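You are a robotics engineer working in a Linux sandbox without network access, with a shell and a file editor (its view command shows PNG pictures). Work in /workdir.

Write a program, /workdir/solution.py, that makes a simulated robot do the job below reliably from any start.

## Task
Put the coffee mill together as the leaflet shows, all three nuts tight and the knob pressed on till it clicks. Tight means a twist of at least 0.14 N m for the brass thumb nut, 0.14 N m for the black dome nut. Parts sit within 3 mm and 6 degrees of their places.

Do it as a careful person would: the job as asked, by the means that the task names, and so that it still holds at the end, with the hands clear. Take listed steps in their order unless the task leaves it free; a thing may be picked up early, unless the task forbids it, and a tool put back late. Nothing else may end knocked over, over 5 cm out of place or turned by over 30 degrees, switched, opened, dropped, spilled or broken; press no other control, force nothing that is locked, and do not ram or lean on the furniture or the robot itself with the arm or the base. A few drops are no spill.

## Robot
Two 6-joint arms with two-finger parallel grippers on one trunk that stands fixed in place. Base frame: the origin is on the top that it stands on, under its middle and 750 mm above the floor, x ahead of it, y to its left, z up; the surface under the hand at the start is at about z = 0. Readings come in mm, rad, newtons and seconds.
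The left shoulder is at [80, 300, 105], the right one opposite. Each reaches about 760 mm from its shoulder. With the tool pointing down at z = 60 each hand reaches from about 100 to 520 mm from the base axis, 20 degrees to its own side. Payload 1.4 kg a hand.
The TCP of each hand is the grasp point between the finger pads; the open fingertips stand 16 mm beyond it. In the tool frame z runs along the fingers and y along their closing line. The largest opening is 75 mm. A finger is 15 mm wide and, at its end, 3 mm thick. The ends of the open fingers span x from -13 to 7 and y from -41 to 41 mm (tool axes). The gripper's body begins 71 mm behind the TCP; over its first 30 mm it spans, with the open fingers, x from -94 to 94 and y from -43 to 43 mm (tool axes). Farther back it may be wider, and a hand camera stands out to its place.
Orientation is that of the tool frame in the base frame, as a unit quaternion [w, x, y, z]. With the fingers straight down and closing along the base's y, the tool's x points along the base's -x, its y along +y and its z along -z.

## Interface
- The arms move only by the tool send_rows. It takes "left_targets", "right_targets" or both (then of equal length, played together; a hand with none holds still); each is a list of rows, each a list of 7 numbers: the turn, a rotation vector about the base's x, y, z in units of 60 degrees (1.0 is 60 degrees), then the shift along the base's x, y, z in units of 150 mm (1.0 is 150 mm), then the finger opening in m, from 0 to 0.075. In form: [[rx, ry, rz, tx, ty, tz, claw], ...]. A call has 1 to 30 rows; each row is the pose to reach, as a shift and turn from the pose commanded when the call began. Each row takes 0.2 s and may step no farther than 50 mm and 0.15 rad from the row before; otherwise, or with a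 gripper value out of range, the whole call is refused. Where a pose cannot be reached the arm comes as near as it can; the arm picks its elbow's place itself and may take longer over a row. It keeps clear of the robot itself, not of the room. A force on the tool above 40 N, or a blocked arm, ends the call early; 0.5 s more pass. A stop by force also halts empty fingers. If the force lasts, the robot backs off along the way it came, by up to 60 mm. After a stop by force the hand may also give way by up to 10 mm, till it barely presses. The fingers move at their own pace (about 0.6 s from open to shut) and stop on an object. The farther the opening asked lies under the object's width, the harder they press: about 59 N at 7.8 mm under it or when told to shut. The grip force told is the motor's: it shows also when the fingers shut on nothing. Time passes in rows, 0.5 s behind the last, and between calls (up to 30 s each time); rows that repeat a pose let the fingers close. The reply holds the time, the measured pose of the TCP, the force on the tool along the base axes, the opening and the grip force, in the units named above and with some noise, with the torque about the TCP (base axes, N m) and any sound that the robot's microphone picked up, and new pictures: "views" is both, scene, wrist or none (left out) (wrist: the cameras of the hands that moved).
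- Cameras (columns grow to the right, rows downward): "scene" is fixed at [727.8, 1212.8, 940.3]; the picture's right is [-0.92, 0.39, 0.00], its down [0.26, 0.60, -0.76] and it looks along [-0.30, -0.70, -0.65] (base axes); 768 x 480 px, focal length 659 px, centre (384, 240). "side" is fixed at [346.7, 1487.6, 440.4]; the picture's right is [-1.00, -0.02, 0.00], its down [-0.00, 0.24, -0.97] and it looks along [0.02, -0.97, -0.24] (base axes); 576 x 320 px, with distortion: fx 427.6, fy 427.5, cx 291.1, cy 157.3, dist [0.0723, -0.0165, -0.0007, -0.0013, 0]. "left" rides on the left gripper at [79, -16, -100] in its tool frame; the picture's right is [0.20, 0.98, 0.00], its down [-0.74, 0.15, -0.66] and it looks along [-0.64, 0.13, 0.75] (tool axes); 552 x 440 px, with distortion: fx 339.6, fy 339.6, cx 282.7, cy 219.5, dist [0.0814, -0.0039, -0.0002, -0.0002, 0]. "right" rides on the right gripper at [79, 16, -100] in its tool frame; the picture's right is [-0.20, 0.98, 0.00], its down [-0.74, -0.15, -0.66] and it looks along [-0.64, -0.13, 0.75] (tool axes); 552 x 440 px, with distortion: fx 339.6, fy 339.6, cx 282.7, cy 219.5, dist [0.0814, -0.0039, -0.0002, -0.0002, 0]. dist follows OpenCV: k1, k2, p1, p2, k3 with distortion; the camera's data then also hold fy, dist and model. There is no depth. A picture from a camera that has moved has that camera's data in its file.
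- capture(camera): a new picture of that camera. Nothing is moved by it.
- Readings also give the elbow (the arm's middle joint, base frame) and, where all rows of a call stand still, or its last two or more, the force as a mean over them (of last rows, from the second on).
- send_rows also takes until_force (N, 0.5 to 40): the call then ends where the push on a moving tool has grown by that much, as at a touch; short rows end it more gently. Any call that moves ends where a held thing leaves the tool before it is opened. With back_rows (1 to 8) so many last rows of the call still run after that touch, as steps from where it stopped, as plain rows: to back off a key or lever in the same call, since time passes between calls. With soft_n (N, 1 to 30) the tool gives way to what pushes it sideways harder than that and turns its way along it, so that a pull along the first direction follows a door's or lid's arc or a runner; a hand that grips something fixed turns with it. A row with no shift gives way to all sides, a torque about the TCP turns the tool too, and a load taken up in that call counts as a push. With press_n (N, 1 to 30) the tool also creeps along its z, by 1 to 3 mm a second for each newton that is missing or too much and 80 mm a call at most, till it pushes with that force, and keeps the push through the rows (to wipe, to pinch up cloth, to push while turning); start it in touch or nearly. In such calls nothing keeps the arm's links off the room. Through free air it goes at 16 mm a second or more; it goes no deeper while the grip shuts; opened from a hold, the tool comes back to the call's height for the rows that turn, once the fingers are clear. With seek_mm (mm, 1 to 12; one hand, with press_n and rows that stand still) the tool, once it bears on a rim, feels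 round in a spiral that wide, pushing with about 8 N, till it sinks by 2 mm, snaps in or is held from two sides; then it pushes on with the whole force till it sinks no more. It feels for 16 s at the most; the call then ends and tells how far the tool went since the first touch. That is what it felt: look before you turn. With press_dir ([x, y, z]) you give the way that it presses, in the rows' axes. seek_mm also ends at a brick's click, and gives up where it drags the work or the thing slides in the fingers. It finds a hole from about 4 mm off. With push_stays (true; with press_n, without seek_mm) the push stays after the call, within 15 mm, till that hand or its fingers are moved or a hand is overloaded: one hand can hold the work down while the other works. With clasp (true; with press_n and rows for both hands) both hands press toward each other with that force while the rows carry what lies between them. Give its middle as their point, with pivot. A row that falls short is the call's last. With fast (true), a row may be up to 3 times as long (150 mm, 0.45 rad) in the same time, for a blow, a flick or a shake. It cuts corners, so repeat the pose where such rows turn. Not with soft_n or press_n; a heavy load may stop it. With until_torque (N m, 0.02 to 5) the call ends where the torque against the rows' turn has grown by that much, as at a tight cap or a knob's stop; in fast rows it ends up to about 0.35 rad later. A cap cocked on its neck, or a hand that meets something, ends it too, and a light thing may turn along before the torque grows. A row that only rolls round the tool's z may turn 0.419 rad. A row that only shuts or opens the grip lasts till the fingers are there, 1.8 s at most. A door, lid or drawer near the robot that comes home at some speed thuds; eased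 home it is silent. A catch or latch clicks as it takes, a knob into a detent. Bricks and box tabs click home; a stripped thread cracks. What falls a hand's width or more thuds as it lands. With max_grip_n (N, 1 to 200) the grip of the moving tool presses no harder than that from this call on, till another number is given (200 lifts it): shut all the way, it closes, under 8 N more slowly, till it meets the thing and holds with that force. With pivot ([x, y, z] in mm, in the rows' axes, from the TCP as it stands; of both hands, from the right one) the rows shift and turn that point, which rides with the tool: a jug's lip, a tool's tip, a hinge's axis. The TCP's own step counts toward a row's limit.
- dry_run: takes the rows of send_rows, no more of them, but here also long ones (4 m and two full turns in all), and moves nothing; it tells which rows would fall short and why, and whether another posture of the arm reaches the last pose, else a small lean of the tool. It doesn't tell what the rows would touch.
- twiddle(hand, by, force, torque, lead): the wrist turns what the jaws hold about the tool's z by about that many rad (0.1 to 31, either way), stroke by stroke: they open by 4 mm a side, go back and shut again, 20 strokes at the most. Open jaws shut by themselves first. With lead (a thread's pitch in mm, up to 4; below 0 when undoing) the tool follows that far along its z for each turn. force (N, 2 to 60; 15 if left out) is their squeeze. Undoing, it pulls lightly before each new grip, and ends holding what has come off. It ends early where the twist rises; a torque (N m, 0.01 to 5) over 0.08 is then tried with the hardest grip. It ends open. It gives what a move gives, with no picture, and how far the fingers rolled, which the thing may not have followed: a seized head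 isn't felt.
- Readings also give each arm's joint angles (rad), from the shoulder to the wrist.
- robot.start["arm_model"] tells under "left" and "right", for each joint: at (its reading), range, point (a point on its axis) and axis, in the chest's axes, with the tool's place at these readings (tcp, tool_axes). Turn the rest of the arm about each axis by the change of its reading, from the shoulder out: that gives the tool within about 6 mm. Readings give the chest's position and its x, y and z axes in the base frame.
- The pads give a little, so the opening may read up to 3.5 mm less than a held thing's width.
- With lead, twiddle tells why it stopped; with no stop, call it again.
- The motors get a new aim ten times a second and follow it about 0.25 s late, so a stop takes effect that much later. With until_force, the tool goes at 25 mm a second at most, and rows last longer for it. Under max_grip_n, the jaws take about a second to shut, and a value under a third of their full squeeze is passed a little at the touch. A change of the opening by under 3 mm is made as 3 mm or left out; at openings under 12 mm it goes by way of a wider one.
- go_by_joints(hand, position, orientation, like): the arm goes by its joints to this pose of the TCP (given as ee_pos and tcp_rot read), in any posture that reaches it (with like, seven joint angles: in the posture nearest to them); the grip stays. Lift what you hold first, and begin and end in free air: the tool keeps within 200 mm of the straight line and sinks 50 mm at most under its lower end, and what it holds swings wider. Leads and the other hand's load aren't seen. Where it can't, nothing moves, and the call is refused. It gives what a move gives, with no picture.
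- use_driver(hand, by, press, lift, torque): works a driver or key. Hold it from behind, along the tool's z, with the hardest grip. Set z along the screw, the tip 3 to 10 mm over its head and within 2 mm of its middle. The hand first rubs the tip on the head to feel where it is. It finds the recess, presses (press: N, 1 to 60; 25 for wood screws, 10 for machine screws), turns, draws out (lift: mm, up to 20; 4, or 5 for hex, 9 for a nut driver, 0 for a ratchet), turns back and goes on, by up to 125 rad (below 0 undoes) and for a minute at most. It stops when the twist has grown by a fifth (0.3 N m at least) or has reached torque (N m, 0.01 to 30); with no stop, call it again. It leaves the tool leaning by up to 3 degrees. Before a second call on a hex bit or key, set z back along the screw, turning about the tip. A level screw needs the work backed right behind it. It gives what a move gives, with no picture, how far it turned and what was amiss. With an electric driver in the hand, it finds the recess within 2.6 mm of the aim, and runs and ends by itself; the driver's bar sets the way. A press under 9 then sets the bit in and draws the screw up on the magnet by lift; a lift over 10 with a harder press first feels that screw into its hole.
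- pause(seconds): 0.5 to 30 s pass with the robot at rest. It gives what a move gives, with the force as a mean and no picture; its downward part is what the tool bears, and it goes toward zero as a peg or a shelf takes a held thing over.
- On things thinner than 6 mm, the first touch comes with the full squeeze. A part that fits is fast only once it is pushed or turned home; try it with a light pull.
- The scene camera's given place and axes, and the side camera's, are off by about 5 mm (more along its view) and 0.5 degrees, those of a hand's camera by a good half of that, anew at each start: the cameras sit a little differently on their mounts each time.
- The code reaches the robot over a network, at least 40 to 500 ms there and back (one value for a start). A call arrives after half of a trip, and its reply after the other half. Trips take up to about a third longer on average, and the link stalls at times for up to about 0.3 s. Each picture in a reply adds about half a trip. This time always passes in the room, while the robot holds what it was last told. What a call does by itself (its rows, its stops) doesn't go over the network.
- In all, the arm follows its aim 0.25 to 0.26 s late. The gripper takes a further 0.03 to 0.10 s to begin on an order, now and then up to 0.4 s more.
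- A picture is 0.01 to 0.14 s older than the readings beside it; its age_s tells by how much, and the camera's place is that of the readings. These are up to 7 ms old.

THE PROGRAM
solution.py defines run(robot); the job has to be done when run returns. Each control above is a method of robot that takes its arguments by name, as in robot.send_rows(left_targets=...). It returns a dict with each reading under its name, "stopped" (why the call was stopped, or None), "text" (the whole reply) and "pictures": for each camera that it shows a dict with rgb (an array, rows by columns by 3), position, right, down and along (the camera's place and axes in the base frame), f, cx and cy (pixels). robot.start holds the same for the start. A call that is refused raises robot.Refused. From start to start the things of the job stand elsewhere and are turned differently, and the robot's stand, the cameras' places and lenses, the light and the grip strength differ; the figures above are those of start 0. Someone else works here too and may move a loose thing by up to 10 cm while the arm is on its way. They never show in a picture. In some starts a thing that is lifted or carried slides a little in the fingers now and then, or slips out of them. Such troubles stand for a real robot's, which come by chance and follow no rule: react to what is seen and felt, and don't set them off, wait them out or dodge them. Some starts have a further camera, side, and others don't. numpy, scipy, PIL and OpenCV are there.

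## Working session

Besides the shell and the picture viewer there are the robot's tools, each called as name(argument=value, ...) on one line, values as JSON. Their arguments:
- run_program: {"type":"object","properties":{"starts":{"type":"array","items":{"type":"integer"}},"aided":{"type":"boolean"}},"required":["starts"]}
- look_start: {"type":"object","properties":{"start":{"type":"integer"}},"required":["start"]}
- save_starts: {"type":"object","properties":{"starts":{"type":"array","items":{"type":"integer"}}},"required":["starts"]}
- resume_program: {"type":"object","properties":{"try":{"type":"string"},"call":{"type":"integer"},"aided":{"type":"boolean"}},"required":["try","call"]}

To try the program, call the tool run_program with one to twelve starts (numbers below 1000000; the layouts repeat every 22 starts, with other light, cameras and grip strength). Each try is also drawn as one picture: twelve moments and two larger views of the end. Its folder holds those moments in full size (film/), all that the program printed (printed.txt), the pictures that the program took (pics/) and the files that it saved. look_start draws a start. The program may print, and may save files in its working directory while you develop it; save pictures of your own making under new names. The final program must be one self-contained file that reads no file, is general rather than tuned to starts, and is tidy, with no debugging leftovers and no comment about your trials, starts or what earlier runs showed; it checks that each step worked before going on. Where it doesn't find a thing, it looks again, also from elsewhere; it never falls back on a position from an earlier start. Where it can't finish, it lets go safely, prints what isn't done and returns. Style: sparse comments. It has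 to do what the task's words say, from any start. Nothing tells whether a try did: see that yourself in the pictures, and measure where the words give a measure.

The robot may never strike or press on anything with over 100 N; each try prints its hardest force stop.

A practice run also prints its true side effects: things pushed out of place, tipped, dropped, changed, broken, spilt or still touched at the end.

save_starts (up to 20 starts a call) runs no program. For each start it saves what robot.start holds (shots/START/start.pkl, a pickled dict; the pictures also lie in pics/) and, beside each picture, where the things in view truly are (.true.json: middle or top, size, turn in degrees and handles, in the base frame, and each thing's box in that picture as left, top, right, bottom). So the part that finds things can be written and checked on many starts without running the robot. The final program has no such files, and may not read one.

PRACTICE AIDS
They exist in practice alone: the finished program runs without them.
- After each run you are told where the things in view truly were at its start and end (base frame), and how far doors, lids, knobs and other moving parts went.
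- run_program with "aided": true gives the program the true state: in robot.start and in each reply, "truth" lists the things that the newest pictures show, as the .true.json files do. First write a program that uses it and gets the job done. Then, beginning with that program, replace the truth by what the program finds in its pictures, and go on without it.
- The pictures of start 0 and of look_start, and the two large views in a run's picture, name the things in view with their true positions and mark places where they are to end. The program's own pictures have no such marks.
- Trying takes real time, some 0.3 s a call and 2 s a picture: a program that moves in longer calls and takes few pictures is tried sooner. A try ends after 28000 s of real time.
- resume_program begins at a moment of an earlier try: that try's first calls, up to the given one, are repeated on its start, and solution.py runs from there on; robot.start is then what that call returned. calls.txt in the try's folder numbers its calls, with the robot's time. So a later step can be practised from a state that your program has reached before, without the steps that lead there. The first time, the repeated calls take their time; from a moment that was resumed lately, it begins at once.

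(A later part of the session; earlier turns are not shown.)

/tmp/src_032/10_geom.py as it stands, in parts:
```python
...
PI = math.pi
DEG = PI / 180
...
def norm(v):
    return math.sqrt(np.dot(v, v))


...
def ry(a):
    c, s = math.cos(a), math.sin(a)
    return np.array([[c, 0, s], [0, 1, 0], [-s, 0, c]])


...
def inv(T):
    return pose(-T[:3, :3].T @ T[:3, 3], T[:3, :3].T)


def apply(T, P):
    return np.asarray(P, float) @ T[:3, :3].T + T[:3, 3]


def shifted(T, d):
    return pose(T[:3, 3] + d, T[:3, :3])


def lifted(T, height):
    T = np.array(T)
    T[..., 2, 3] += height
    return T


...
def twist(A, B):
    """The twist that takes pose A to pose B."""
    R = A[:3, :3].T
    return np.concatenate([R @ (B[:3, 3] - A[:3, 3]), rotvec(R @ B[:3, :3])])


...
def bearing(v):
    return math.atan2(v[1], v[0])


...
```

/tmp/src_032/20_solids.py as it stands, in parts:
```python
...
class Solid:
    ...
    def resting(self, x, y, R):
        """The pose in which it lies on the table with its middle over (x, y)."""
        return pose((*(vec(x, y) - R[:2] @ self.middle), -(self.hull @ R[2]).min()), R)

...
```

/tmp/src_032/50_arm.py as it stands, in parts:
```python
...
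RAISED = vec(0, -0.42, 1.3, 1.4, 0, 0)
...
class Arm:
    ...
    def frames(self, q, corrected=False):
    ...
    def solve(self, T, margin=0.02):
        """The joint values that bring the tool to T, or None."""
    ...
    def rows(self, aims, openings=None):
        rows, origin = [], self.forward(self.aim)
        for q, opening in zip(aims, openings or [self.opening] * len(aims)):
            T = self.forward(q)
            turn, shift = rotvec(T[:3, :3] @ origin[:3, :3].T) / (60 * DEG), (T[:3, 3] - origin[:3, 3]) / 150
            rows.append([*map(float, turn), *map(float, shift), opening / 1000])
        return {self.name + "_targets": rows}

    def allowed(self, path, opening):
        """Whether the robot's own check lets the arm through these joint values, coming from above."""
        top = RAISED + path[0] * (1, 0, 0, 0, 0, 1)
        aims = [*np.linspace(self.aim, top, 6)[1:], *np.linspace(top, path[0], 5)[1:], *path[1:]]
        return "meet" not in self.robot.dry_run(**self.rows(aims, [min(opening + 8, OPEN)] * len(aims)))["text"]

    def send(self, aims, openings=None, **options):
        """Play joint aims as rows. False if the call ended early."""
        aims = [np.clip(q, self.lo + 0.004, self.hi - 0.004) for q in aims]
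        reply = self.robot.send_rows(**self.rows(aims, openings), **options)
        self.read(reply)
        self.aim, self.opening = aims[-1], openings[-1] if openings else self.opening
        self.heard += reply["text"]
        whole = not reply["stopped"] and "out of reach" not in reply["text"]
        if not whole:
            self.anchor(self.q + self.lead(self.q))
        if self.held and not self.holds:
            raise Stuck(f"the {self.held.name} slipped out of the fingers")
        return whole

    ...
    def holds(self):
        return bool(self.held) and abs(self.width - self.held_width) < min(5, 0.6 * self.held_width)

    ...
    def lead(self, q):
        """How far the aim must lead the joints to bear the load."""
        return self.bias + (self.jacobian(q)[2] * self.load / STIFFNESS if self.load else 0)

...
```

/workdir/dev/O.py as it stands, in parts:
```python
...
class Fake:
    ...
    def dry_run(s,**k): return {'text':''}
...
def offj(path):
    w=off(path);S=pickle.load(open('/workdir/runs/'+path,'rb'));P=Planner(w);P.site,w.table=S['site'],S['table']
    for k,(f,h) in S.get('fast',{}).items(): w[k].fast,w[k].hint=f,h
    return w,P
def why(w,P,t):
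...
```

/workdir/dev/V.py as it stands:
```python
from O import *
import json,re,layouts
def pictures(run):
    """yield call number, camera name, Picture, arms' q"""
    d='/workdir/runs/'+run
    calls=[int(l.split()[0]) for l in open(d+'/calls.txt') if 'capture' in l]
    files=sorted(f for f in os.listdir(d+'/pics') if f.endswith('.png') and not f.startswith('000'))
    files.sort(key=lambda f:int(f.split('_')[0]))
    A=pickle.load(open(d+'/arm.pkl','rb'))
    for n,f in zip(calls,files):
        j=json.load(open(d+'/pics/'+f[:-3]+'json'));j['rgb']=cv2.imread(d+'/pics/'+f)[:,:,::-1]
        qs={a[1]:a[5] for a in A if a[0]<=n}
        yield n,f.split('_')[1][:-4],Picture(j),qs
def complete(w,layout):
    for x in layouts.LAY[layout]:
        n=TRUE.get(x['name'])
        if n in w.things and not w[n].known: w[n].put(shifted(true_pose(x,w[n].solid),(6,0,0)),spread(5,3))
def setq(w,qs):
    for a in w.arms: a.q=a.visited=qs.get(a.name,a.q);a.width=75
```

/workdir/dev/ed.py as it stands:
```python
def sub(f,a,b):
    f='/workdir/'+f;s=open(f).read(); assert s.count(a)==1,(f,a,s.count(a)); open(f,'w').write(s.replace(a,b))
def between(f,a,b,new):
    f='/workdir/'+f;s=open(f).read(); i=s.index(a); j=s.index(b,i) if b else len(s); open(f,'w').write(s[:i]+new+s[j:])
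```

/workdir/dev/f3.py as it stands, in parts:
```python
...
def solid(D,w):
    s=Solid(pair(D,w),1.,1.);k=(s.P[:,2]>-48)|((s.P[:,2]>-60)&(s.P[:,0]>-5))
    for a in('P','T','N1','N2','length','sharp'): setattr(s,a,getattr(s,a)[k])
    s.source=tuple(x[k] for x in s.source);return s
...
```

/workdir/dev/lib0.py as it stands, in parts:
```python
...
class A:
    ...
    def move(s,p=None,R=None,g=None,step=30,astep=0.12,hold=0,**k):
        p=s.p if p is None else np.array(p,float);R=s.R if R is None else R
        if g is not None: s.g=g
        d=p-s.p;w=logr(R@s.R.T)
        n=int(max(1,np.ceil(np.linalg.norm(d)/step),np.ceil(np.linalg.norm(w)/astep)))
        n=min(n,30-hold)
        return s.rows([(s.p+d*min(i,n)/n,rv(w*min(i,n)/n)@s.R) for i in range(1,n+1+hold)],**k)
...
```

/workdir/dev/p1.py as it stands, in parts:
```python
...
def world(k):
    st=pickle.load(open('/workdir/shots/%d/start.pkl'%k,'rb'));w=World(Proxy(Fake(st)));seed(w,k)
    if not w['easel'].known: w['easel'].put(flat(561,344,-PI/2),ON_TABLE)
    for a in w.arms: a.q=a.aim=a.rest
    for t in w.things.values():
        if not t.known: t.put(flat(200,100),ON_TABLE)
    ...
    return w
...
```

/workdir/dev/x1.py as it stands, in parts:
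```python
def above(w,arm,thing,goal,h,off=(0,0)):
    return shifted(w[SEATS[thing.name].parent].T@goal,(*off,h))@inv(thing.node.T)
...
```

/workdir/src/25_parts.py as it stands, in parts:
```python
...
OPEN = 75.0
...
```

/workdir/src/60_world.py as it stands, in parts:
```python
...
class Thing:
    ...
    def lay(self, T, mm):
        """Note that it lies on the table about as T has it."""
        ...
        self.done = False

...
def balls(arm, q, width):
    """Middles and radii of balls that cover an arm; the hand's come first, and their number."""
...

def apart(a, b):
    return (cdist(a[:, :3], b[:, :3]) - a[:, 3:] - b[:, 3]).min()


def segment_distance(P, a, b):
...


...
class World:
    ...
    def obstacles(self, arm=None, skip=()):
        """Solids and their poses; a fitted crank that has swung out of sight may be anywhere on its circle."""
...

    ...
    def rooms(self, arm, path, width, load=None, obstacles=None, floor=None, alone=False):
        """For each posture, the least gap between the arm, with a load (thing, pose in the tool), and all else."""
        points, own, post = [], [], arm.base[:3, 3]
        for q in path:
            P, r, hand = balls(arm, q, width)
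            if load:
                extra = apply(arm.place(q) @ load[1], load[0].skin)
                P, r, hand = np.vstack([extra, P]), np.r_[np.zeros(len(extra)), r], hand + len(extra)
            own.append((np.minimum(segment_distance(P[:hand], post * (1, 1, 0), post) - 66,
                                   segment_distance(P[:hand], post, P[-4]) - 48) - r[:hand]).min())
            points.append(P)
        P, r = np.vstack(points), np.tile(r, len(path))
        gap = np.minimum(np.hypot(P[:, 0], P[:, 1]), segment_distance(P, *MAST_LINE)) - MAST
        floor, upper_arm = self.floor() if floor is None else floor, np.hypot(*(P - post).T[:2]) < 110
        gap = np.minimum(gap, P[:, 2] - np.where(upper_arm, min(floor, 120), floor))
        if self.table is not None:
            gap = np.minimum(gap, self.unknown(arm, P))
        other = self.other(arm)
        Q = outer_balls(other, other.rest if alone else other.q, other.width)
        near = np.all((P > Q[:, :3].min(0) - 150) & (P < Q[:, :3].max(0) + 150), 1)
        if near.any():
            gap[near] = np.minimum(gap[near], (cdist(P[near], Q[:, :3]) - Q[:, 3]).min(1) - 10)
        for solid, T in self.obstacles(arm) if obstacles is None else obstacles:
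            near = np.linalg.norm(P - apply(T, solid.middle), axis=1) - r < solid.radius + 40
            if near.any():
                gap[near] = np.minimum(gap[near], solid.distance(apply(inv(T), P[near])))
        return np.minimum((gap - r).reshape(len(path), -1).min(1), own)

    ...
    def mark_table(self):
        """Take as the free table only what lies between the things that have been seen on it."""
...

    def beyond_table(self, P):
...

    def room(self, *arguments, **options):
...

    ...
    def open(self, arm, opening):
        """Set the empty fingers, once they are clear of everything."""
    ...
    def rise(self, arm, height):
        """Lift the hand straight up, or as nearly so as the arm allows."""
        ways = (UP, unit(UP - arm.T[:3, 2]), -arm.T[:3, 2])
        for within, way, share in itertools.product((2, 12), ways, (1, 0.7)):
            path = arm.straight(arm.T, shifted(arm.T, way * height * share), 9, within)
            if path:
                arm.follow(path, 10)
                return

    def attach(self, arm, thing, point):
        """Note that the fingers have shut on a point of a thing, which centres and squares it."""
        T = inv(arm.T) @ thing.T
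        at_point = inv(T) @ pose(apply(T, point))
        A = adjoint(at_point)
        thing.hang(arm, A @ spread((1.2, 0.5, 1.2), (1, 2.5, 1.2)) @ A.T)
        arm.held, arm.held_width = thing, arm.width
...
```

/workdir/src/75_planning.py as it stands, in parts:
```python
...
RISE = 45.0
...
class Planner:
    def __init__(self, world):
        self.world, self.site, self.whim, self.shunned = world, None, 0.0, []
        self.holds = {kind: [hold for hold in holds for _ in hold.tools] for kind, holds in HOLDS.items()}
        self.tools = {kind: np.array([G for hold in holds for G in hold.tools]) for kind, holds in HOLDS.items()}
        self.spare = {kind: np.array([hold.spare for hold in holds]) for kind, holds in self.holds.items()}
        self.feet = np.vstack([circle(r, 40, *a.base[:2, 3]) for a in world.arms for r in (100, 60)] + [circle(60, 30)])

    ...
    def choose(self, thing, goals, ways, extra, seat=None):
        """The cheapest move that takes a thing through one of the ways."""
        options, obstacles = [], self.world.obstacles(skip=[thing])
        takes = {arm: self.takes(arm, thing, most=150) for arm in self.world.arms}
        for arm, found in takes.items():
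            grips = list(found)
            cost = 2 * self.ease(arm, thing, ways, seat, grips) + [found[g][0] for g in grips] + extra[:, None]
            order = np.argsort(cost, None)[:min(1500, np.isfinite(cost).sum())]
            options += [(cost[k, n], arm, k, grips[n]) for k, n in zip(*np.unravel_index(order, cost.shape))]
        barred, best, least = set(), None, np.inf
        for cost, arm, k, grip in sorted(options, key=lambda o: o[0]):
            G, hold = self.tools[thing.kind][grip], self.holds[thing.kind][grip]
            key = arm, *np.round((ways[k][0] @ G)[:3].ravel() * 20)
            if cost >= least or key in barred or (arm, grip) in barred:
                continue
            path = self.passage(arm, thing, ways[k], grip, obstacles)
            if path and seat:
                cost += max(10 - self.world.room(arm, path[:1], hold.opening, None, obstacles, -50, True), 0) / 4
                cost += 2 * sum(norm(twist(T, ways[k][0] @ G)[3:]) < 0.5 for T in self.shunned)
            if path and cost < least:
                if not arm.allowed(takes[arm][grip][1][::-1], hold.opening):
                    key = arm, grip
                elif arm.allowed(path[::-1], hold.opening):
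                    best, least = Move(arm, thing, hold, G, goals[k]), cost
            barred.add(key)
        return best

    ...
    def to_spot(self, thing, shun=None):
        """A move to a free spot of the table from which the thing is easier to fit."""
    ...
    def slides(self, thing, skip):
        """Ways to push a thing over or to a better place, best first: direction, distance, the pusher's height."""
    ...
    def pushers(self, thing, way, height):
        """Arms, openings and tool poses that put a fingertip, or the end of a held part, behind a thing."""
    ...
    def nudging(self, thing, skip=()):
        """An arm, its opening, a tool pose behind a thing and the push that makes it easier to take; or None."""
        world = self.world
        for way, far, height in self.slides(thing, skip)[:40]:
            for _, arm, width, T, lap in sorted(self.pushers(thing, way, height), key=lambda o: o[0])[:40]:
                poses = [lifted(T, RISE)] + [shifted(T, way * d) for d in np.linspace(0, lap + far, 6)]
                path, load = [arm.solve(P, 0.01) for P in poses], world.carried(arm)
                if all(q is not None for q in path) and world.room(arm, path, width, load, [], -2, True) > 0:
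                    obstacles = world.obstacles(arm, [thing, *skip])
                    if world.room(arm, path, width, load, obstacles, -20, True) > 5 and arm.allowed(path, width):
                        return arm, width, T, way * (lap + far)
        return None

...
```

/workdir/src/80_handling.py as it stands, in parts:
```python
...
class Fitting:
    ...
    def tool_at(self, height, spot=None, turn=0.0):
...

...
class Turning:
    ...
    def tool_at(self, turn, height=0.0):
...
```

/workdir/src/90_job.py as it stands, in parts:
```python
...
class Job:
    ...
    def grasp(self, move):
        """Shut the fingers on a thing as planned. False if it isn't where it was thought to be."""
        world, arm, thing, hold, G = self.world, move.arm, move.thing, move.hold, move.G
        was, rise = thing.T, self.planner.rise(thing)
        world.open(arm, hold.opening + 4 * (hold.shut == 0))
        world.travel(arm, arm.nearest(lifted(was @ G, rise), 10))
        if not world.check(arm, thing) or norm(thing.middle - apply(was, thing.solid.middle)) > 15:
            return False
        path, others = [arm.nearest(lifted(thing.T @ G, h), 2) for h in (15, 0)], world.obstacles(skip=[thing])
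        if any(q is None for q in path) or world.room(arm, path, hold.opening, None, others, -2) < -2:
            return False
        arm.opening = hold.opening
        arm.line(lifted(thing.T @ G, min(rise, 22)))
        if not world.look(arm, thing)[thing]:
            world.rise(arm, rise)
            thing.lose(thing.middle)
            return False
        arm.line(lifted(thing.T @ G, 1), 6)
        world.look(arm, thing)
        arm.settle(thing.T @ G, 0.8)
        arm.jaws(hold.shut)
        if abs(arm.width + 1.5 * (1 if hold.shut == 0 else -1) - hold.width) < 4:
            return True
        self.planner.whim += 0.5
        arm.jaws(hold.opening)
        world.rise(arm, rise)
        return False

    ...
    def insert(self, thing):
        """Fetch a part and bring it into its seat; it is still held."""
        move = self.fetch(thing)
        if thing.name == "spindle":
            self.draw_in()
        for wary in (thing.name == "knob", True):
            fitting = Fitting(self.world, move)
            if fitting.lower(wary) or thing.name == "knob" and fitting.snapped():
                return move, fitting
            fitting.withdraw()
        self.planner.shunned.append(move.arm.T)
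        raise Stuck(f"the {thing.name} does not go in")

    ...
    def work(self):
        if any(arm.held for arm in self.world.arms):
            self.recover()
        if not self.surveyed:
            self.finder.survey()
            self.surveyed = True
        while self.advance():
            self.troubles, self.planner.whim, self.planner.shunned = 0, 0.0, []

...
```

```bash
cd /workdir; cp -r src /tmp/src_038; cat dev/ed.py; cd dev; cat > c4.py <<'E'
from V import *
w,P=offj('038_start317/ck_nut1.pkl')
t=w['nut 2'];t.lay(t.solid.resting(657,204,ry(PI)),3)
print(apply(inv(w['easel'].T),t.middle),w.beyond_table(t.middle));w.mark_table()
why(w,P,t)
t0=time.time();print(P.to_spot(t),time.time()-t0)
S=P.slides(t,());print(len(S),[(round(bearing(a)/DEG),b) for a,b,c in S[:12]]);print(P.nudging(t))
E
python c4.py; sed -n 95,178p ../src/20_solids.py
```

```text
def sub(f,a,b):
    f='/workdir/'+f;s=open(f).read(); assert s.count(a)==1,(f,a,s.count(a)); open(f,'w').write(s.replace(a,b))
def between(f,a,b,new):
    f='/workdir/'+f;s=open(f).read(); i=s.index(a); j=s.index(b,i) if b else len(s); open(f,'w').write(s[:i]+new+s[j:])
[-229.08  -78.59    7.35] -135.15352224160756
left 6 {('easel', -10): 4, ('easel', -20): 1, ('easel', -15): 1}
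right 0 {}
None 1.2000281810760498
36 [(135, 110), (135, 75), (120, 75), (105, 75), (90, 75), (75, 75), (90, 110), (120, 110), (90, 45), (105, 45), (75, 110), (75, 45)]
None
        row = np.repeat(np.arange(len(E)), count)
        t = np.concatenate([(np.arange(n) + 0.5) / n for n in count if n])
        P = E[row, 0] + (E[row, 1] - E[row, 0]) * t[:, None]
        T, N1, N2 = unit(E[row, 1] - E[row, 0]), E[row, 2], E[row, 3]
        a, b = self.facing(P, T, N1), self.facing(P, T, N2)
        keep, N1, N2 = a * b != 0, N1 * a[:, None], N2 * b[:, None]
        self.source = row[keep], t[keep]
        self.P, self.T, self.N1, self.N2 = P[keep], T[keep], N1[keep], N2[keep]
        self.length = (length / np.maximum(count, 1))[row[keep]]
        self.sharp = np.sum(self.N1 * self.N2, 1) < math.cos(38 * DEG)
        self.shell, self.table = np.vstack([self.hull, self.P[::10]]), None

    def attitudes(self, stance):
        """All the ways it can lie in a stance, 10 degrees apart."""
        span = 360 if abs(stance[2, 2]) < 0.99 else 360 // (self.turns or 36)
        return [rz(yaw * DEG) @ stance for yaw in range(0, span, 10)]

    def level(self, T):
        """The way of lying on the table that comes nearest to a pose."""
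        stance = max(self.stances, key=lambda R: R[2, 2] * T[2, 2] + norm(R[2, :2]) * norm(T[2, :2]))
        return rz(bearing(T[:3, 2]) if abs(stance[2, 2]) < 0.99 else bearing(T[:3, 1]) - PI / 2) @ stance

    def resting(self, x, y, R):
        """The pose in which it lies on the table with its middle over (x, y)."""
        return pose((*(vec(x, y) - R[:2] @ self.middle), -(self.hull @ R[2]).min()), R)

    def sliding(self, T, mm, deg):
        """The covariance for having slid, turned or rolled on the table."""
        A, rolls = adjoint(inv(T) @ pose(apply(T, self.middle))), self.turns == 2 and abs(T[2, 2]) < 0.5
        return A @ spread((mm, mm, 0.1), (0.1, 0.1, deg)) @ A.T + spread(0, (0, 0, 1.5 * deg * rolls))

    def keep_edges(self, keep):
        self.P, self.T, self.N1, self.N2, self.length, self.sharp = (
            a[keep] for a in (self.P, self.T, self.N1, self.N2, self.length, self.sharp))

    def exact(self, P):
        d = np.full(len(P), np.inf)
        for p in self.pieces:
            d = np.maximum(d, -p.distance(P)) if p.cut else np.minimum(d, p.distance(P))
        return d

    def facing(self, P, T, N):
        """+1 or -1 where a face with normal N or -N ends at the edge point, else 0."""
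        S = np.cross(T, N)
        return np.sign(sum(k * (self.exact(P + 0.6 * s * S - 0.2 * k * N) < 0) for s in (1, -1) for k in (1, -1)))

    def distance(self, P):
        if self.table is None:
            self.origin = self.lo - 6
            axes = [np.arange(a, b + 6 + self.cell, self.cell) for a, b in zip(self.origin, self.hi)]
            slabs = (np.stack(np.meshgrid(xs, *axes[1:], indexing="ij"), -1) for xs in np.array_split(axes[0], 12))
            self.table = np.vstack([self.exact(s.reshape(-1, 3)).reshape(s.shape[:3]) for s in slabs], dtype=np.float32)
        at = (P - self.origin) / self.cell
        near = np.clip(at, 0, np.array(self.table.shape) - 1)
        d = ndimage.map_coordinates(self.table, near.T, order=1)
        return np.where(d > 0, np.hypot(d, np.linalg.norm(at - near, axis=1) * self.cell), d)

    def hides(self, P, eye, grow=-0.3):
        """Which of the points P are hidden from the eye by this solid (all in its own axes)."""
        way = eye - P
        far = np.linalg.norm(way, axis=1)
        way = way / far[:, None]
        with np.errstate(divide="ignore", invalid="ignore"):
            a, b = (self.lo - 1 - max(grow, 0) - P) / way, (self.hi + 1 + max(grow, 0) - P) / way
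        s = np.maximum(np.minimum(a, b).max(1), 0.0)
        end = np.minimum(np.maximum(a, b).min(1), far)
        hidden, live = np.zeros(len(P), bool), np.flatnonzero(s < end)
        while len(live):
            d = self.distance(P[live] + way[live] * s[live, None]) - grow
            hidden[live[d < 0]] = True
            s[live] += np.maximum(d, self.cell * 0.8)
            live = live[(d >= 0) & (s[live] < end[live])]
        return hidden

    def outline(self, eye):
        """Indices of the edge points that show from the eye, and whether each bounds a face."""
        way = unit(eye - self.P)
        a, b = np.sum(way * self.N1, 1), np.sum(way * self.N2, 1)
        rim = (a > 0) != (b > 0)
        k = np.flatnonzero(rim | (self.sharp & (a > 0) & (b > 0)))
        k = k[~self.hides(self.P[k], eye)]
        return k, rim[k]
```

```bash
cd /workdir/dev; cat > c4.py <<'E'
from V import *
w,P=offj('038_start317/ck_nut1.pkl')
t=w['nut 2'];t.lay(t.solid.resting(657,204,ry(PI)),3)
S=P.slides(t,())
for way,far,h in S[:10]:
    rs=[]
    for c,arm,width,T,lap in P.pushers(t,way,h):
        poses=[lifted(T,RISE)]+[shifted(T,way*d) for d in np.linspace(0,lap+far,6)];path=[arm.solve(X,.01) for X in poses]
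        if all(q is not None for q in path): rs.append((round(w.room(arm,path,width,None,w.obstacles(arm,[t]),-20,True)),round(c),arm.name[0],width,round(math.acos(-T[2,2])/DEG),round(lap)))
    print(round(bearing(way)/DEG),far,len(rs),sorted(rs)[::-1][:4])
E
python c4.py; sed -n 70,94p ../src/20_solids.py
```

```text
135 110 202 [(0, 43, 'l', 0.0, 33, 18), (0, 40, 'l', 0.0, 30, 18), (-1, 50, 'l', 0.0, 39, 18), (-1, 46, 'l', 0.0, 36, 18)]
135 75 202 [(0, 43, 'l', 0.0, 33, 18), (0, 40, 'l', 0.0, 30, 18), (-1, 50, 'l', 0.0, 39, 18), (-1, 46, 'l', 0.0, 36, 18)]
120 75 204 [(-3, 41, 'l', 0.0, 30, 19), (-4, 48, 'l', 0.0, 36, 19), (-4, 44, 'l', 0.0, 33, 19), (-5, 63, 'l', 75.0, 48, 19)]
105 75 208 [(-6, 51, 'l', 0.0, 39, 18), (-6, 47, 'l', 0.0, 36, 18), (-6, 44, 'l', 0.0, 33, 18), (-6, 41, 'l', 0.0, 30, 18)]
90 75 212 [(-8, 70, 'l', 75.0, 54, 19), (-8, 68, 'l', 0.0, 57, 19), (-8, 67, 'l', 75.0, 51, 19), (-8, 64, 'l', 75.0, 48, 19)]
75 75 216 [(-7, 76, 'l', 75.0, 60, 18), (-7, 73, 'l', 75.0, 57, 18), (-7, 68, 'l', 0.0, 57, 18), (-7, 57, 'l', 75.0, 42, 18)]
90 110 212 [(-8, 70, 'l', 75.0, 54, 19), (-8, 68, 'l', 0.0, 57, 19), (-8, 67, 'l', 75.0, 51, 19), (-8, 64, 'l', 75.0, 48, 19)]
120 110 204 [(-3, 41, 'l', 0.0, 30, 19), (-4, 48, 'l', 0.0, 36, 19), (-4, 44, 'l', 0.0, 33, 19), (-5, 63, 'l', 75.0, 48, 19)]
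90 45 212 [(-8, 81, 'l', 75.0, 66, 19), (-8, 70, 'l', 75.0, 54, 19), (-8, 68, 'l', 0.0, 57, 19), (-8, 67, 'l', 75.0, 51, 19)]
105 45 208 [(-6, 51, 'l', 0.0, 39, 18), (-6, 47, 'l', 0.0, 36, 18), (-6, 44, 'l', 0.0, 33, 18), (-6, 41, 'l', 0.0, 30, 18)]
    rings = np.array([[(x0, y0, z), (x1, y0, z), (x1, y1, z), (x0, y1, z)] for x0, x1, y0, y1, z in sections], float)
    x0, x1, y0, y1, z = np.array(sections, float).T
    front, side = (np.vstack([np.c_[b, z], np.c_[a, z][::-1]]) for a, b in ((x0, x1), (y0, y1)))
    return Piece(rings, lambda P: np.maximum(polygon_distance(front, P[:, ::2]), polygon_distance(side, P[:, 1:])),
                 cut, frame)


def rod(r, z0, z1, cut=False, frame=None, n=24):
    return lathe([(r, z0), (r, z1)], cut, frame, n)


class Solid:
    """Pieces combined in order, with points along its edges and a table of distances to it."""

    def __init__(self, pieces, spacing=1.2, cell=1.0, turns=1, crisp=1.0, tilts=(0,), roll=0, rough=0.0):
        self.pieces, self.cell, self.turns, self.crisp, self.rough = pieces, cell, turns, crisp, rough
        self.stances = [ry(tilt * DEG) @ rz(roll * DEG * (0 < tilt < 180)) for tilt in tilts]
        corners = np.vstack([apply(p.frame, p.rings.reshape(-1, 3)) for p in pieces if not p.cut])
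        self.lo, self.hi = corners.min(0), corners.max(0)
        self.middle = (self.lo + self.hi) / 2
        self.radius = np.linalg.norm(corners - self.middle, axis=1).max()
        self.hull = corners[ConvexHull(corners).vertices]
        E = np.vstack([p.edges() for p in pieces])
        length = np.linalg.norm(E[:, 1] - E[:, 0], axis=1)
        count = np.ceil(length / spacing).astype(int)
```

```bash
cd /workdir/dev; cat > /tmp/e1.py <<'E'
import sys;sys.path.insert(0,'/workdir/dev')
from ed import *
f='src/60_world.py'
sub(f,'''def apart(a, b):''','''def self_room(arm, q, P, r):
    """The least gap between some balls and the arm's own foot, column, shoulder and upper arm."""
    post, (shoulder, elbow) = arm.base[:3, 3], (T[:3, 3] for T in arm.frames(q)[1:3])
    foot = np.linalg.norm(np.maximum(np.abs(P - post * (1, 1, 0)) - (0, 77, 43), 0), axis=1)
    return (np.min([foot - 36, segment_distance(P, post * (1, 1, 0), post) - 55,
                    np.linalg.norm(P - shoulder, axis=1) - 64, segment_distance(P, shoulder, elbow) - 48], 0) - r).min()


def apart(a, b):''')
sub(f,'''            own.append((np.minimum(segment_distance(P[:hand], post * (1, 1, 0), post) - 66,
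                                   segment_distance(P[:hand], post, P[-4]) - 48) - r[:hand]).min())
''','''            own.append(self_room(arm, q, P[:hand], r[:hand]))
''')
f='src/50_arm.py'
between(f,'    def allowed(','    def send(','''    def allowed(self, path, opening):
        """Whether the robot's own check lets the arm through these joint values, coming from above."""
        top = RAISED + path[0] * (1, 0, 0, 0, 0, 1)
        lead_in = [*np.linspace(self.aim, top, 6)[1:], *np.linspace(top, path[0], 5)[1:-1]]
        aims = lead_in + [q + self.lead(q) for a, b in zip(path[:1] + path, path) for q in ((a + b) / 2, b)]
        text = self.robot.dry_run(**self.rows(aims, [min(opening + 8, OPEN)] * len(aims)))["text"]
        short = re.search(r"short: row ([\\d, ]+)", text)
        return not short or int(short[1].split(",")[-1]) <= len(lead_in)

''')
f='src/75_planning.py'
sub(f,'''            if path:
                found[grip] = cost[grip], path
        return found
''','''            if path:
                hands = ((q, *balls(arm, q, self.holds[thing.kind][grip].opening)) for q in path)
                cramp = max(24 - min(self_room(arm, q, P[:n], r[:n]) for q, P, r, n in hands), 0) / 6
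                found[grip] = cost[grip] + cramp + self.staleness(thing.T @ self.tools[thing.kind][grip]), path
        return found

    def staleness(self, T):
        """A cost for coming near the tool poses that this step has tried already."""
        return 2 * sum(norm(twist(other, T) * (1, 1, 1, 150, 150, 150)) < 75 for other in self.tried)
''')
sub(f,'''                cost += 2 * sum(norm(twist(T, ways[k][0] @ G)[3:]) < 0.5 for T in self.shunned)
''','''                cost += self.staleness(ways[k][0] @ G)
''')
sub(f,'self.whim, self.shunned = world','self.whim, self.tried = world')
sub(f,'''for _, arm, width, T, lap in sorted(self.pushers(thing, way, height), key=lambda o: o[0])[:40]:''','''for _, arm, width, T, lap in sorted(self.pushers(thing, way, height), key=lambda o: o[0])[:60]:''')
sub(f,'''                    obstacles = world.obstacles(arm, [thing, *skip])
                    if world.room(arm, path, width, load, obstacles, -20, True) > 5 and arm.allowed(path, width):
''','''                    room = world.room(arm, path, width, load, world.obstacles(arm, [thing, *skip]), -20, True)
                    if room > max(5 - 4 * self.whim, -2) and arm.allowed(path, width):
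''')
f='src/90_job.py'
sub(f,'''        world.open(arm, hold.opening + 4 * (hold.shut == 0))
''','''        self.planner.tried.append(was @ G)
        world.open(arm, hold.opening + 4 * (hold.shut == 0))
''')
sub(f,'''        self.planner.shunned.append(move.arm.T)
''','''        self.planner.tried.append(fitting.tool_at(fitting.seat.rest))
        if thing.name == "drawer":
            self.surveyed = self.world["body"].done = False
''')
sub(f,'self.planner.shunned = 0','self.planner.tried = 0')
E
python /tmp/e1.py; head -20 ../src/10_geom.py; cat build.py S.py | head -40
```

```text
"""Assemble the coffee mill: find the parts by their outlines, then fit them in the leaflet's order."""
import functools
import itertools
import math

import cv2
import numpy as np
from scipy import ndimage
from scipy.optimize import least_squares
from scipy.spatial import ConvexHull
from scipy.spatial.distance import cdist
from scipy.spatial.transform import Rotation

# ---------------------------------------------------------------- geometry (mm, rad)

PI = math.pi
DEG = PI / 180
UP = np.array([0.0, 0.0, 1.0])


import glob,sys
def source(extra=''):
    return ''.join(open(f).read() for f in sorted(glob.glob('/workdir/src/*.py')))+extra
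if __name__=='__main__':
    open('/workdir/solution.py','w').write(source(''.join(open(f).read() for f in sys.argv[1:])))
import glob as _g,pickle,time,sys,os
for _f in sorted(_g.glob('/workdir/src/*.py')): exec(compile(open(_f).read(),_f,'exec'))
np.set_printoptions(precision=2,suppress=True,linewidth=200)
from mont import mont
def draw(pic,items,zoom=2,crop=None,gamma=.7,flip=True,label=None):
    im=(255*(pic.rgb[:,:,::-1]/255.)**gamma).astype('uint8');pts=[]
    for solid,T,*scr in items:
        o=Outline(pic,solid,T,scr[0] if scr else (),most=2000);pts.append(o.place(T)[0])
    P=np.vstack(pts) if pts else np.zeros((0,2))
    if crop is None: crop=(0,0,*pic.size)
    elif isinstance(crop,int):
        if not len(P): return np.zeros((50,50,3),'uint8')
        lo=np.maximum(P.min(0)-crop,0).astype(int);hi=(P.max(0)+crop).astype(int);crop=(*lo,*hi)
    im=im[crop[1]:crop[3],crop[0]:crop[2]]
    if zoom>20: zoom=zoom/max(im.shape[:2])
    im=cv2.resize(im,None,fx=zoom,fy=zoom,interpolation=cv2.INTER_CUBIC)
    for k,p in enumerate(pts):
        for u,v in (p-crop[:2]+.5)*zoom-.5: cv2.circle(im,(int(round(u)),int(round(v))),0,[(0,0,255),(0,255,0),(255,0,255),(0,255,255),(255,255,0)][k%5],-1)
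    im=im[::-1,::-1].copy() if flip else im
    if label: cv2.putText(im,str(label),(3,14),0,.5,(0,255,255),1)
    return im
def rectify(pic,T,o,a,b,ra,rb,s=4,grid=10,gamma=.7):
    A,B=np.meshgrid(np.arange(ra[0],ra[1],1/s),np.arange(rb[1],rb[0],-1/s))
    uv=pic.project(apply(T,vec(*o)+A[...,None]*vec(*a)+B[...,None]*vec(*b))).astype(np.float32)
    im=cv2.remap((255*(pic.rgb[:,:,::-1]/255.)**gamma).astype('uint8'),uv,None,cv2.INTER_CUBIC)
    for x in range(int(np.ceil(ra[0]/grid))*grid,int(ra[1]),grid):
        for y in range(int(np.ceil(rb[0]/grid))*grid,int(rb[1])+1,grid):
            cv2.drawMarker(im,(int((x-ra[0])*s),int((rb[1]-y)*s)),(0,0,255) if x and y else (0,255,0),0,3)
        if x%(2*grid)==0: cv2.putText(im,str(x),(int((x-ra[0])*s)-8,im.shape[0]-3),0,.33,(0,255,255))
    for y in range(int(np.ceil(rb[0]/grid))*grid,int(rb[1])+1,grid): cv2.putText(im,str(y),(0,int((rb[1]-y)*s)+3),0,.33,(0,255,255))
    return im
def coarse(pic,solid,T,cov,screens=(),reach=45,n=4,rolls=(0,)):
    c=apply(T,solid.middle);uv=pic.project(c);c0=[]
    for a in rolls:
        T1=turned(T,unit(c)*a,c);o=Outline(pic,solid,T1,screens,200)
```

```bash
cd /workdir; ls; ls src dev; wc -l src/*; cat dev/build.py
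```

```text
dev
log.txt
pics
runs
shots
solution.py
src
src_old1
start0
view
dev:
F0.py
H.py
O.py
S.py
V.py
X.py
__pycache__
b1.py
b2.py
b3.py
b4.py
b5.py
build.py
c1.py
c2.py
c3.py
c4.py
cal_11.pkl
cal_7.pkl
d1.py
d2.py
d3.py
d4.py
d5.py
e1.py
e2.py
e3.py
e4.py
e5.py
e6.py
ed.py
f1.py
f2.py
f3.py
g1.py
g10.py
g11.py
g12.py
g13.py
g2.py
g3.py
g4.py
g5.py
g6.py
g6.sh
g7.py
g8.py
g9.py
k1.py
k2.py
k3.py
k4.py
kin0.py
l2.py
layouts.py
lg.sh
lib0.py
lst.py
m1.py
m10.py
m2.pkl
m2.py
m3.pkl
m3.py
m4.py
m4_crank.pkl
m4_dome.pkl
m4_drawer.pkl
m4_hopper.pkl
m4_knob.pkl
m4_nut.pkl
m4_ring.pkl
m4_spindle.pkl
m4_wheel.pkl
m5.py
m6.py
m7.py
m8.py
m9.py
mem1.py
mem2.py
mon.sh
mont.py
p1.py
p2.py
p3.py
p4.py
pv.py
s1.py
s2.py
t1.py
t2.py
t_ik.py
tb.sh
v1.py
v2.py
v3.py
x1.py
x10.py
x11.py
x12.py
x13.py
x14.py
x15.py
x2.py
x3.py
x4.py
x5.py
x6.py
x7.py
x8.py
x9.py
y1.py
y2.py
y3.py
y4.py
y5.py
y6.py
y7.py
y8.py
z1.py
z2.py
z3.py

src:
10_geom.py
20_solids.py
25_parts.py
30_vision.py
40_belief.py
50_arm.py
60_world.py
70_search.py
75_planning.py
78_finder.py
80_handling.py
90_job.py
   145 src/10_geom.py
   178 src/20_solids.py
    83 src/25_parts.py
   220 src/30_vision.py
    82 src/40_belief.py
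   283 src/50_arm.py
   436 src/60_world.py
   185 src/70_search.py
   501 src/75_planning.py
   243 src/78_finder.py
   241 src/80_handling.py
   411 src/90_job.py
  3008 total
import glob,sys
def source(extra=''):
    return ''.join(open(f).read() for f in sorted(glob.glob('/workdir/src/*.py')))+extra
if __name__=='__main__':
    open('/workdir/solution.py','w').write(source(''.join(open(f).read() for f in sys.argv[1:])))
```

```bash
cd /workdir; cat src/10_geom.py; cat src/20_*.py
```

```text
"""Assemble the coffee mill: find the parts by their outlines, then fit them in the leaflet's order."""
import functools
import itertools
import math

import cv2
import numpy as np
from scipy import ndimage
from scipy.optimize import least_squares
from scipy.spatial import ConvexHull
from scipy.spatial.distance import cdist
from scipy.spatial.transform import Rotation

# ---------------------------------------------------------------- geometry (mm, rad)

PI = math.pi
DEG = PI / 180
UP = np.array([0.0, 0.0, 1.0])


def vec(*v):
    return np.array(v, float)


def norm(v):
    return math.sqrt(np.dot(v, v))


def unit(v):
    return v / (np.linalg.norm(v, axis=-1, keepdims=True) + 1e-12)


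def wrap(a, period=2 * PI):
    return (a + period / 2) % period - period / 2


def skew(v):
    return np.array([[0, -v[2], v[1]], [v[2], 0, -v[0]], [-v[1], v[0], 0.0]])


def rot(w):
    a = norm(w)
    if a < 1e-9:
        return np.eye(3) + skew(w)
    k = skew(np.asarray(w) / a)
    return np.eye(3) + math.sin(a) * k + (1 - math.cos(a)) * k @ k


def rotvec(R):
    v = vec(R[2, 1] - R[1, 2], R[0, 2] - R[2, 0], R[1, 0] - R[0, 1]) / 2
    s, c = norm(v), (R[0, 0] + R[1, 1] + R[2, 2] - 1) / 2
    if c < -0.99:
        return Rotation.from_matrix(R[:3, :3]).as_rotvec()
    return v if s < 1e-9 else v * (math.atan2(s, c) / s)


def rx(a):
    c, s = math.cos(a), math.sin(a)
    return np.array([[1, 0, 0], [0, c, -s], [0, s, c]])


def ry(a):
    c, s = math.cos(a), math.sin(a)
    return np.array([[c, 0, s], [0, 1, 0], [-s, 0, c]])


def rz(a):
    c, s = math.cos(a), math.sin(a)
    return np.array([[c, -s, 0], [s, c, 0], [0, 0, 1]])


def pose(p=(0, 0, 0), R=None):
    T = np.eye(4)
    T[:3, 3] = p
    if R is not None:
        T[:3, :3] = R
    return T


def flat(x, y, yaw=0.0, z=0.0):
    return pose((x, y, z), rz(yaw))


def inv(T):
    return pose(-T[:3, :3].T @ T[:3, 3], T[:3, :3].T)


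def apply(T, P):
    return np.asarray(P, float) @ T[:3, :3].T + T[:3, 3]


def shifted(T, d):
    return pose(T[:3, 3] + d, T[:3, :3])


def lifted(T, height):
    T = np.array(T)
    T[..., 2, 3] += height
    return T


def turned(T, w, about):
    R = rot(w)
    return pose(about + R @ (T[:3, 3] - about), R @ T[:3, :3])


def step(T, d):
    """T moved by the twist d = (shift, turn), given in its own axes."""
    return T @ pose(d[:3], rot(d[3:]))


def twist(A, B):
    """The twist that takes pose A to pose B."""
    R = A[:3, :3].T
    return np.concatenate([R @ (B[:3, 3] - A[:3, 3]), rotvec(R @ B[:3, :3])])


def adjoint(T):
    A = np.zeros((6, 6))
    A[:3, :3] = A[3:, 3:] = T[:3, :3]
    A[:3, 3:] = skew(T[:3, 3]) @ T[:3, :3]
    return A


def yaw_of(T):
    return math.atan2(T[1, 0] - T[0, 1], T[0, 0] + T[1, 1])


def bearing(v):
    return math.atan2(v[1], v[0])


def tilt_of(T):
    return math.acos(min(1.0, max(-1.0, T[2, 2])))


def spread(mm, deg):
    return np.diag(np.concatenate([np.broadcast_to(mm, 3), np.broadcast_to(deg, 3) * DEG]) ** 2)


def about(point, cov):
    A = adjoint(pose(point))
    return A @ cov @ A.T


# ---------------------------------------------------------------- solids

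def polygon_distance(poly, Q):
    d2, inside = np.full(len(Q), np.inf), np.zeros(len(Q), bool)
    for a, b in zip(poly, np.roll(poly, -1, 0)):
        e, w = b - a, Q - a
        t = np.clip(w @ e / (e @ e + 1e-12), 0, 1)
        d2 = np.minimum(d2, (w[:, 0] - t * e[0]) ** 2 + (w[:, 1] - t * e[1]) ** 2)
        if e[1]:
            inside ^= ((a[1] > Q[:, 1]) != (b[1] > Q[:, 1])) & (w[:, 0] < w[:, 1] * e[0] / e[1])
    return np.sqrt(d2) * np.where(inside, -1, 1)


def circle(r, n=24, x=0.0, y=0.0, phase=0.0):
    a = phase + np.arange(n) * 2 * PI / n
    return np.stack([x + r * np.cos(a), y + r * np.sin(a)], 1)


def rounded(hx, hy, r, n=4):
    return np.array([(sx * (hx - r) + r * math.cos(a), sy * (hy - r) + r * math.sin(a))
                     for k, (sx, sy) in enumerate([(1, 1), (-1, 1), (-1, -1), (1, -1)])
                     for a in np.linspace(k * PI / 2, (k + 1) * PI / 2, n + 1)])


class Piece:
    """A stack of rings: a prism or a turned form, added to a solid or cut from it."""

    def __init__(self, rings, distance, cut, frame):
        self.rings, self.local_distance, self.cut = rings, distance, cut
        self.frame = np.eye(4) if frame is None else frame

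    def distance(self, P):
        return self.local_distance(apply(inv(self.frame), P))

    def edges(self):
        """Rows of: start, end and the normals of the two faces that meet there."""
        A = self.rings
        B = np.roll(A, -1, 1)
        N = unit(np.cross(B[:-1] - A[1:], B[1:] - A[:-1]))
        cap = np.broadcast_to(UP, (1,) + N.shape[1:])
        around = np.stack([A, B, np.concatenate([-cap, N]), np.concatenate([N, cap])], 2)
        along = np.stack([A[:-1], A[1:], np.roll(N, 1, 1), N], 2)
        E = np.concatenate([around.reshape(-1, 4, 3), along.reshape(-1, 4, 3)]) @ self.frame[:3, :3].T
        E[:, :2] += self.frame[:3, 3]
        return E


def prism(poly, z0, z1, cut=False, frame=None):
    poly = np.asarray(poly, float)

    def distance(P):
        a, b = polygon_distance(poly, P[:, :2]), np.maximum(z0 - P[:, 2], P[:, 2] - z1)
        return np.minimum(np.maximum(a, b), 0) + np.hypot(np.maximum(a, 0), np.maximum(b, 0))
    return Piece(np.array([np.c_[poly, np.full(len(poly), z)] for z in (z0, z1)]), distance, cut, frame)


def box(x0, x1, y0, y1, z0, z1, cut=False, frame=None):
    return prism([(x0, y0), (x1, y0), (x1, y1), (x0, y1)], z0, z1, cut, frame)


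def lathe(profile, cut=False, frame=None, n=40):
    profile = np.asarray(profile, float)
    section = np.vstack([profile, profile[::-1] * [-1, 1]])
    rings = np.array([np.c_[circle(r, n), np.full(n, z)] for r, z in profile])
    return Piece(rings, lambda P: polygon_distance(section, np.c_[np.hypot(P[:, 0], P[:, 1]), P[:, 2]]), cut, frame)


def loft(sections, cut=False, frame=None):
    """Rectangles (x0, x1, y0, y1, z), joined in the order of their z."""
    rings = np.array([[(x0, y0, z), (x1, y0, z), (x1, y1, z), (x0, y1, z)] for x0, x1, y0, y1, z in sections], float)
    x0, x1, y0, y1, z = np.array(sections, float).T
    front, side = (np.vstack([np.c_[b, z], np.c_[a, z][::-1]]) for a, b in ((x0, x1), (y0, y1)))
    return Piece(rings, lambda P: np.maximum(polygon_distance(front, P[:, ::2]), polygon_distance(side, P[:, 1:])),
                 cut, frame)


def rod(r, z0, z1, cut=False, frame=None, n=24):
    return lathe([(r, z0), (r, z1)], cut, frame, n)


class Solid:
    """Pieces combined in order, with points along its edges and a table of distances to it."""

    def __init__(self, pieces, spacing=1.2, cell=1.0, turns=1, crisp=1.0, tilts=(0,), roll=0, rough=0.0):
        self.pieces, self.cell, self.turns, self.crisp, self.rough = pieces, cell, turns, crisp, rough
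        self.stances = [ry(tilt * DEG) @ rz(roll * DEG * (0 < tilt < 180)) for tilt in tilts]
        corners = np.vstack([apply(p.frame, p.rings.reshape(-1, 3)) for p in pieces if not p.cut])
        self.lo, self.hi = corners.min(0), corners.max(0)
        self.middle = (self.lo + self.hi) / 2
        self.radius = np.linalg.norm(corners - self.middle, axis=1).max()
        self.hull = corners[ConvexHull(corners).vertices]
        E = np.vstack([p.edges() for p in pieces])
        length = np.linalg.norm(E[:, 1] - E[:, 0], axis=1)
        count = np.ceil(length / spacing).astype(int)
        row = np.repeat(np.arange(len(E)), count)
        t = np.concatenate([(np.arange(n) + 0.5) / n for n in count if n])
        P = E[row, 0] + (E[row, 1] - E[row, 0]) * t[:, None]
        T, N1, N2 = unit(E[row, 1] - E[row, 0]), E[row, 2], E[row, 3]
        a, b = self.facing(P, T, N1), self.facing(P, T, N2)
        keep, N1, N2 = a * b != 0, N1 * a[:, None], N2 * b[:, None]
        self.source = row[keep], t[keep]
        self.P, self.T, self.N1, self.N2 = P[keep], T[keep], N1[keep], N2[keep]
        self.length = (length / np.maximum(count, 1))[row[keep]]
        self.sharp = np.sum(self.N1 * self.N2, 1) < math.cos(38 * DEG)
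        self.shell, self.table = np.vstack([self.hull, self.P[::10]]), None

    def attitudes(self, stance):
        """All the ways it can lie in a stance, 10 degrees apart."""
        span = 360 if abs(stance[2, 2]) < 0.99 else 360 // (self.turns or 36)
        return [rz(yaw * DEG) @ stance for yaw in range(0, span, 10)]

    def level(self, T):
        """The way of lying on the table that comes nearest to a pose."""
        stance = max(self.stances, key=lambda R: R[2, 2] * T[2, 2] + norm(R[2, :2]) * norm(T[2, :2]))
        return rz(bearing(T[:3, 2]) if abs(stance[2, 2]) < 0.99 else bearing(T[:3, 1]) - PI / 2) @ stance

    def resting(self, x, y, R):
        """The pose in which it lies on the table with its middle over (x, y)."""
        return pose((*(vec(x, y) - R[:2] @ self.middle), -(self.hull @ R[2]).min()), R)

    def sliding(self, T, mm, deg):
        """The covariance for having slid, turned or rolled on the table."""
        A, rolls = adjoint(inv(T) @ pose(apply(T, self.middle))), self.turns == 2 and abs(T[2, 2]) < 0.5
        return A @ spread((mm, mm, 0.1), (0.1, 0.1, deg)) @ A.T + spread(0, (0, 0, 1.5 * deg * rolls))

    def keep_edges(self, keep):
        self.P, self.T, self.N1, self.N2, self.length, self.sharp = (
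            a[keep] for a in (self.P, self.T, self.N1, self.N2, self.length, self.sharp))

    def exact(self, P):
        d = np.full(len(P), np.inf)
        for p in self.pieces:
            d = np.maximum(d, -p.distance(P)) if p.cut else np.minimum(d, p.distance(P))
        return d

    def facing(self, P, T, N):
        """+1 or -1 where a face with normal N or -N ends at the edge point, else 0."""
        S = np.cross(T, N)
        return np.sign(sum(k * (self.exact(P + 0.6 * s * S - 0.2 * k * N) < 0) for s in (1, -1) for k in (1, -1)))

    def distance(self, P):
        if self.table is None:
            self.origin = self.lo - 6
            axes = [np.arange(a, b + 6 + self.cell, self.cell) for a, b in zip(self.origin, self.hi)]
            slabs = (np.stack(np.meshgrid(xs, *axes[1:], indexing="ij"), -1) for xs in np.array_split(axes[0], 12))
            self.table = np.vstack([self.exact(s.reshape(-1, 3)).reshape(s.shape[:3]) for s in slabs], dtype=np.float32)
        at = (P - self.origin) / self.cell
        near = np.clip(at, 0, np.array(self.table.shape) - 1)
        d = ndimage.map_coordinates(self.table, near.T, order=1)
        return np.where(d > 0, np.hypot(d, np.linalg.norm(at - near, axis=1) * self.cell), d)

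    def hides(self, P, eye, grow=-0.3):
        """Which of the points P are hidden from the eye by this solid (all in its own axes)."""
        way = eye - P
        far = np.linalg.norm(way, axis=1)
        way = way / far[:, None]
        with np.errstate(divide="ignore", invalid="ignore"):
            a, b = (self.lo - 1 - max(grow, 0) - P) / way, (self.hi + 1 + max(grow, 0) - P) / way
        s = np.maximum(np.minimum(a, b).max(1), 0.0)
        end = np.minimum(np.maximum(a, b).min(1), far)
        hidden, live = np.zeros(len(P), bool), np.flatnonzero(s < end)
        while len(live):
            d = self.distance(P[live] + way[live] * s[live, None]) - grow
            hidden[live[d < 0]] = True
            s[live] += np.maximum(d, self.cell * 0.8)
            live = live[(d >= 0) & (s[live] < end[live])]
        return hidden

    def outline(self, eye):
        """Indices of the edge points that show from the eye, and whether each bounds a face."""
        way = unit(eye - self.P)
        a, b = np.sum(way * self.N1, 1), np.sum(way * self.N2, 1)
        rim = (a > 0) != (b > 0)
        k = np.flatnonzero(rim | (self.sharp & (a > 0) & (b > 0)))
        k = k[~self.hides(self.P[k], eye)]
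        return k, rim[k]
```

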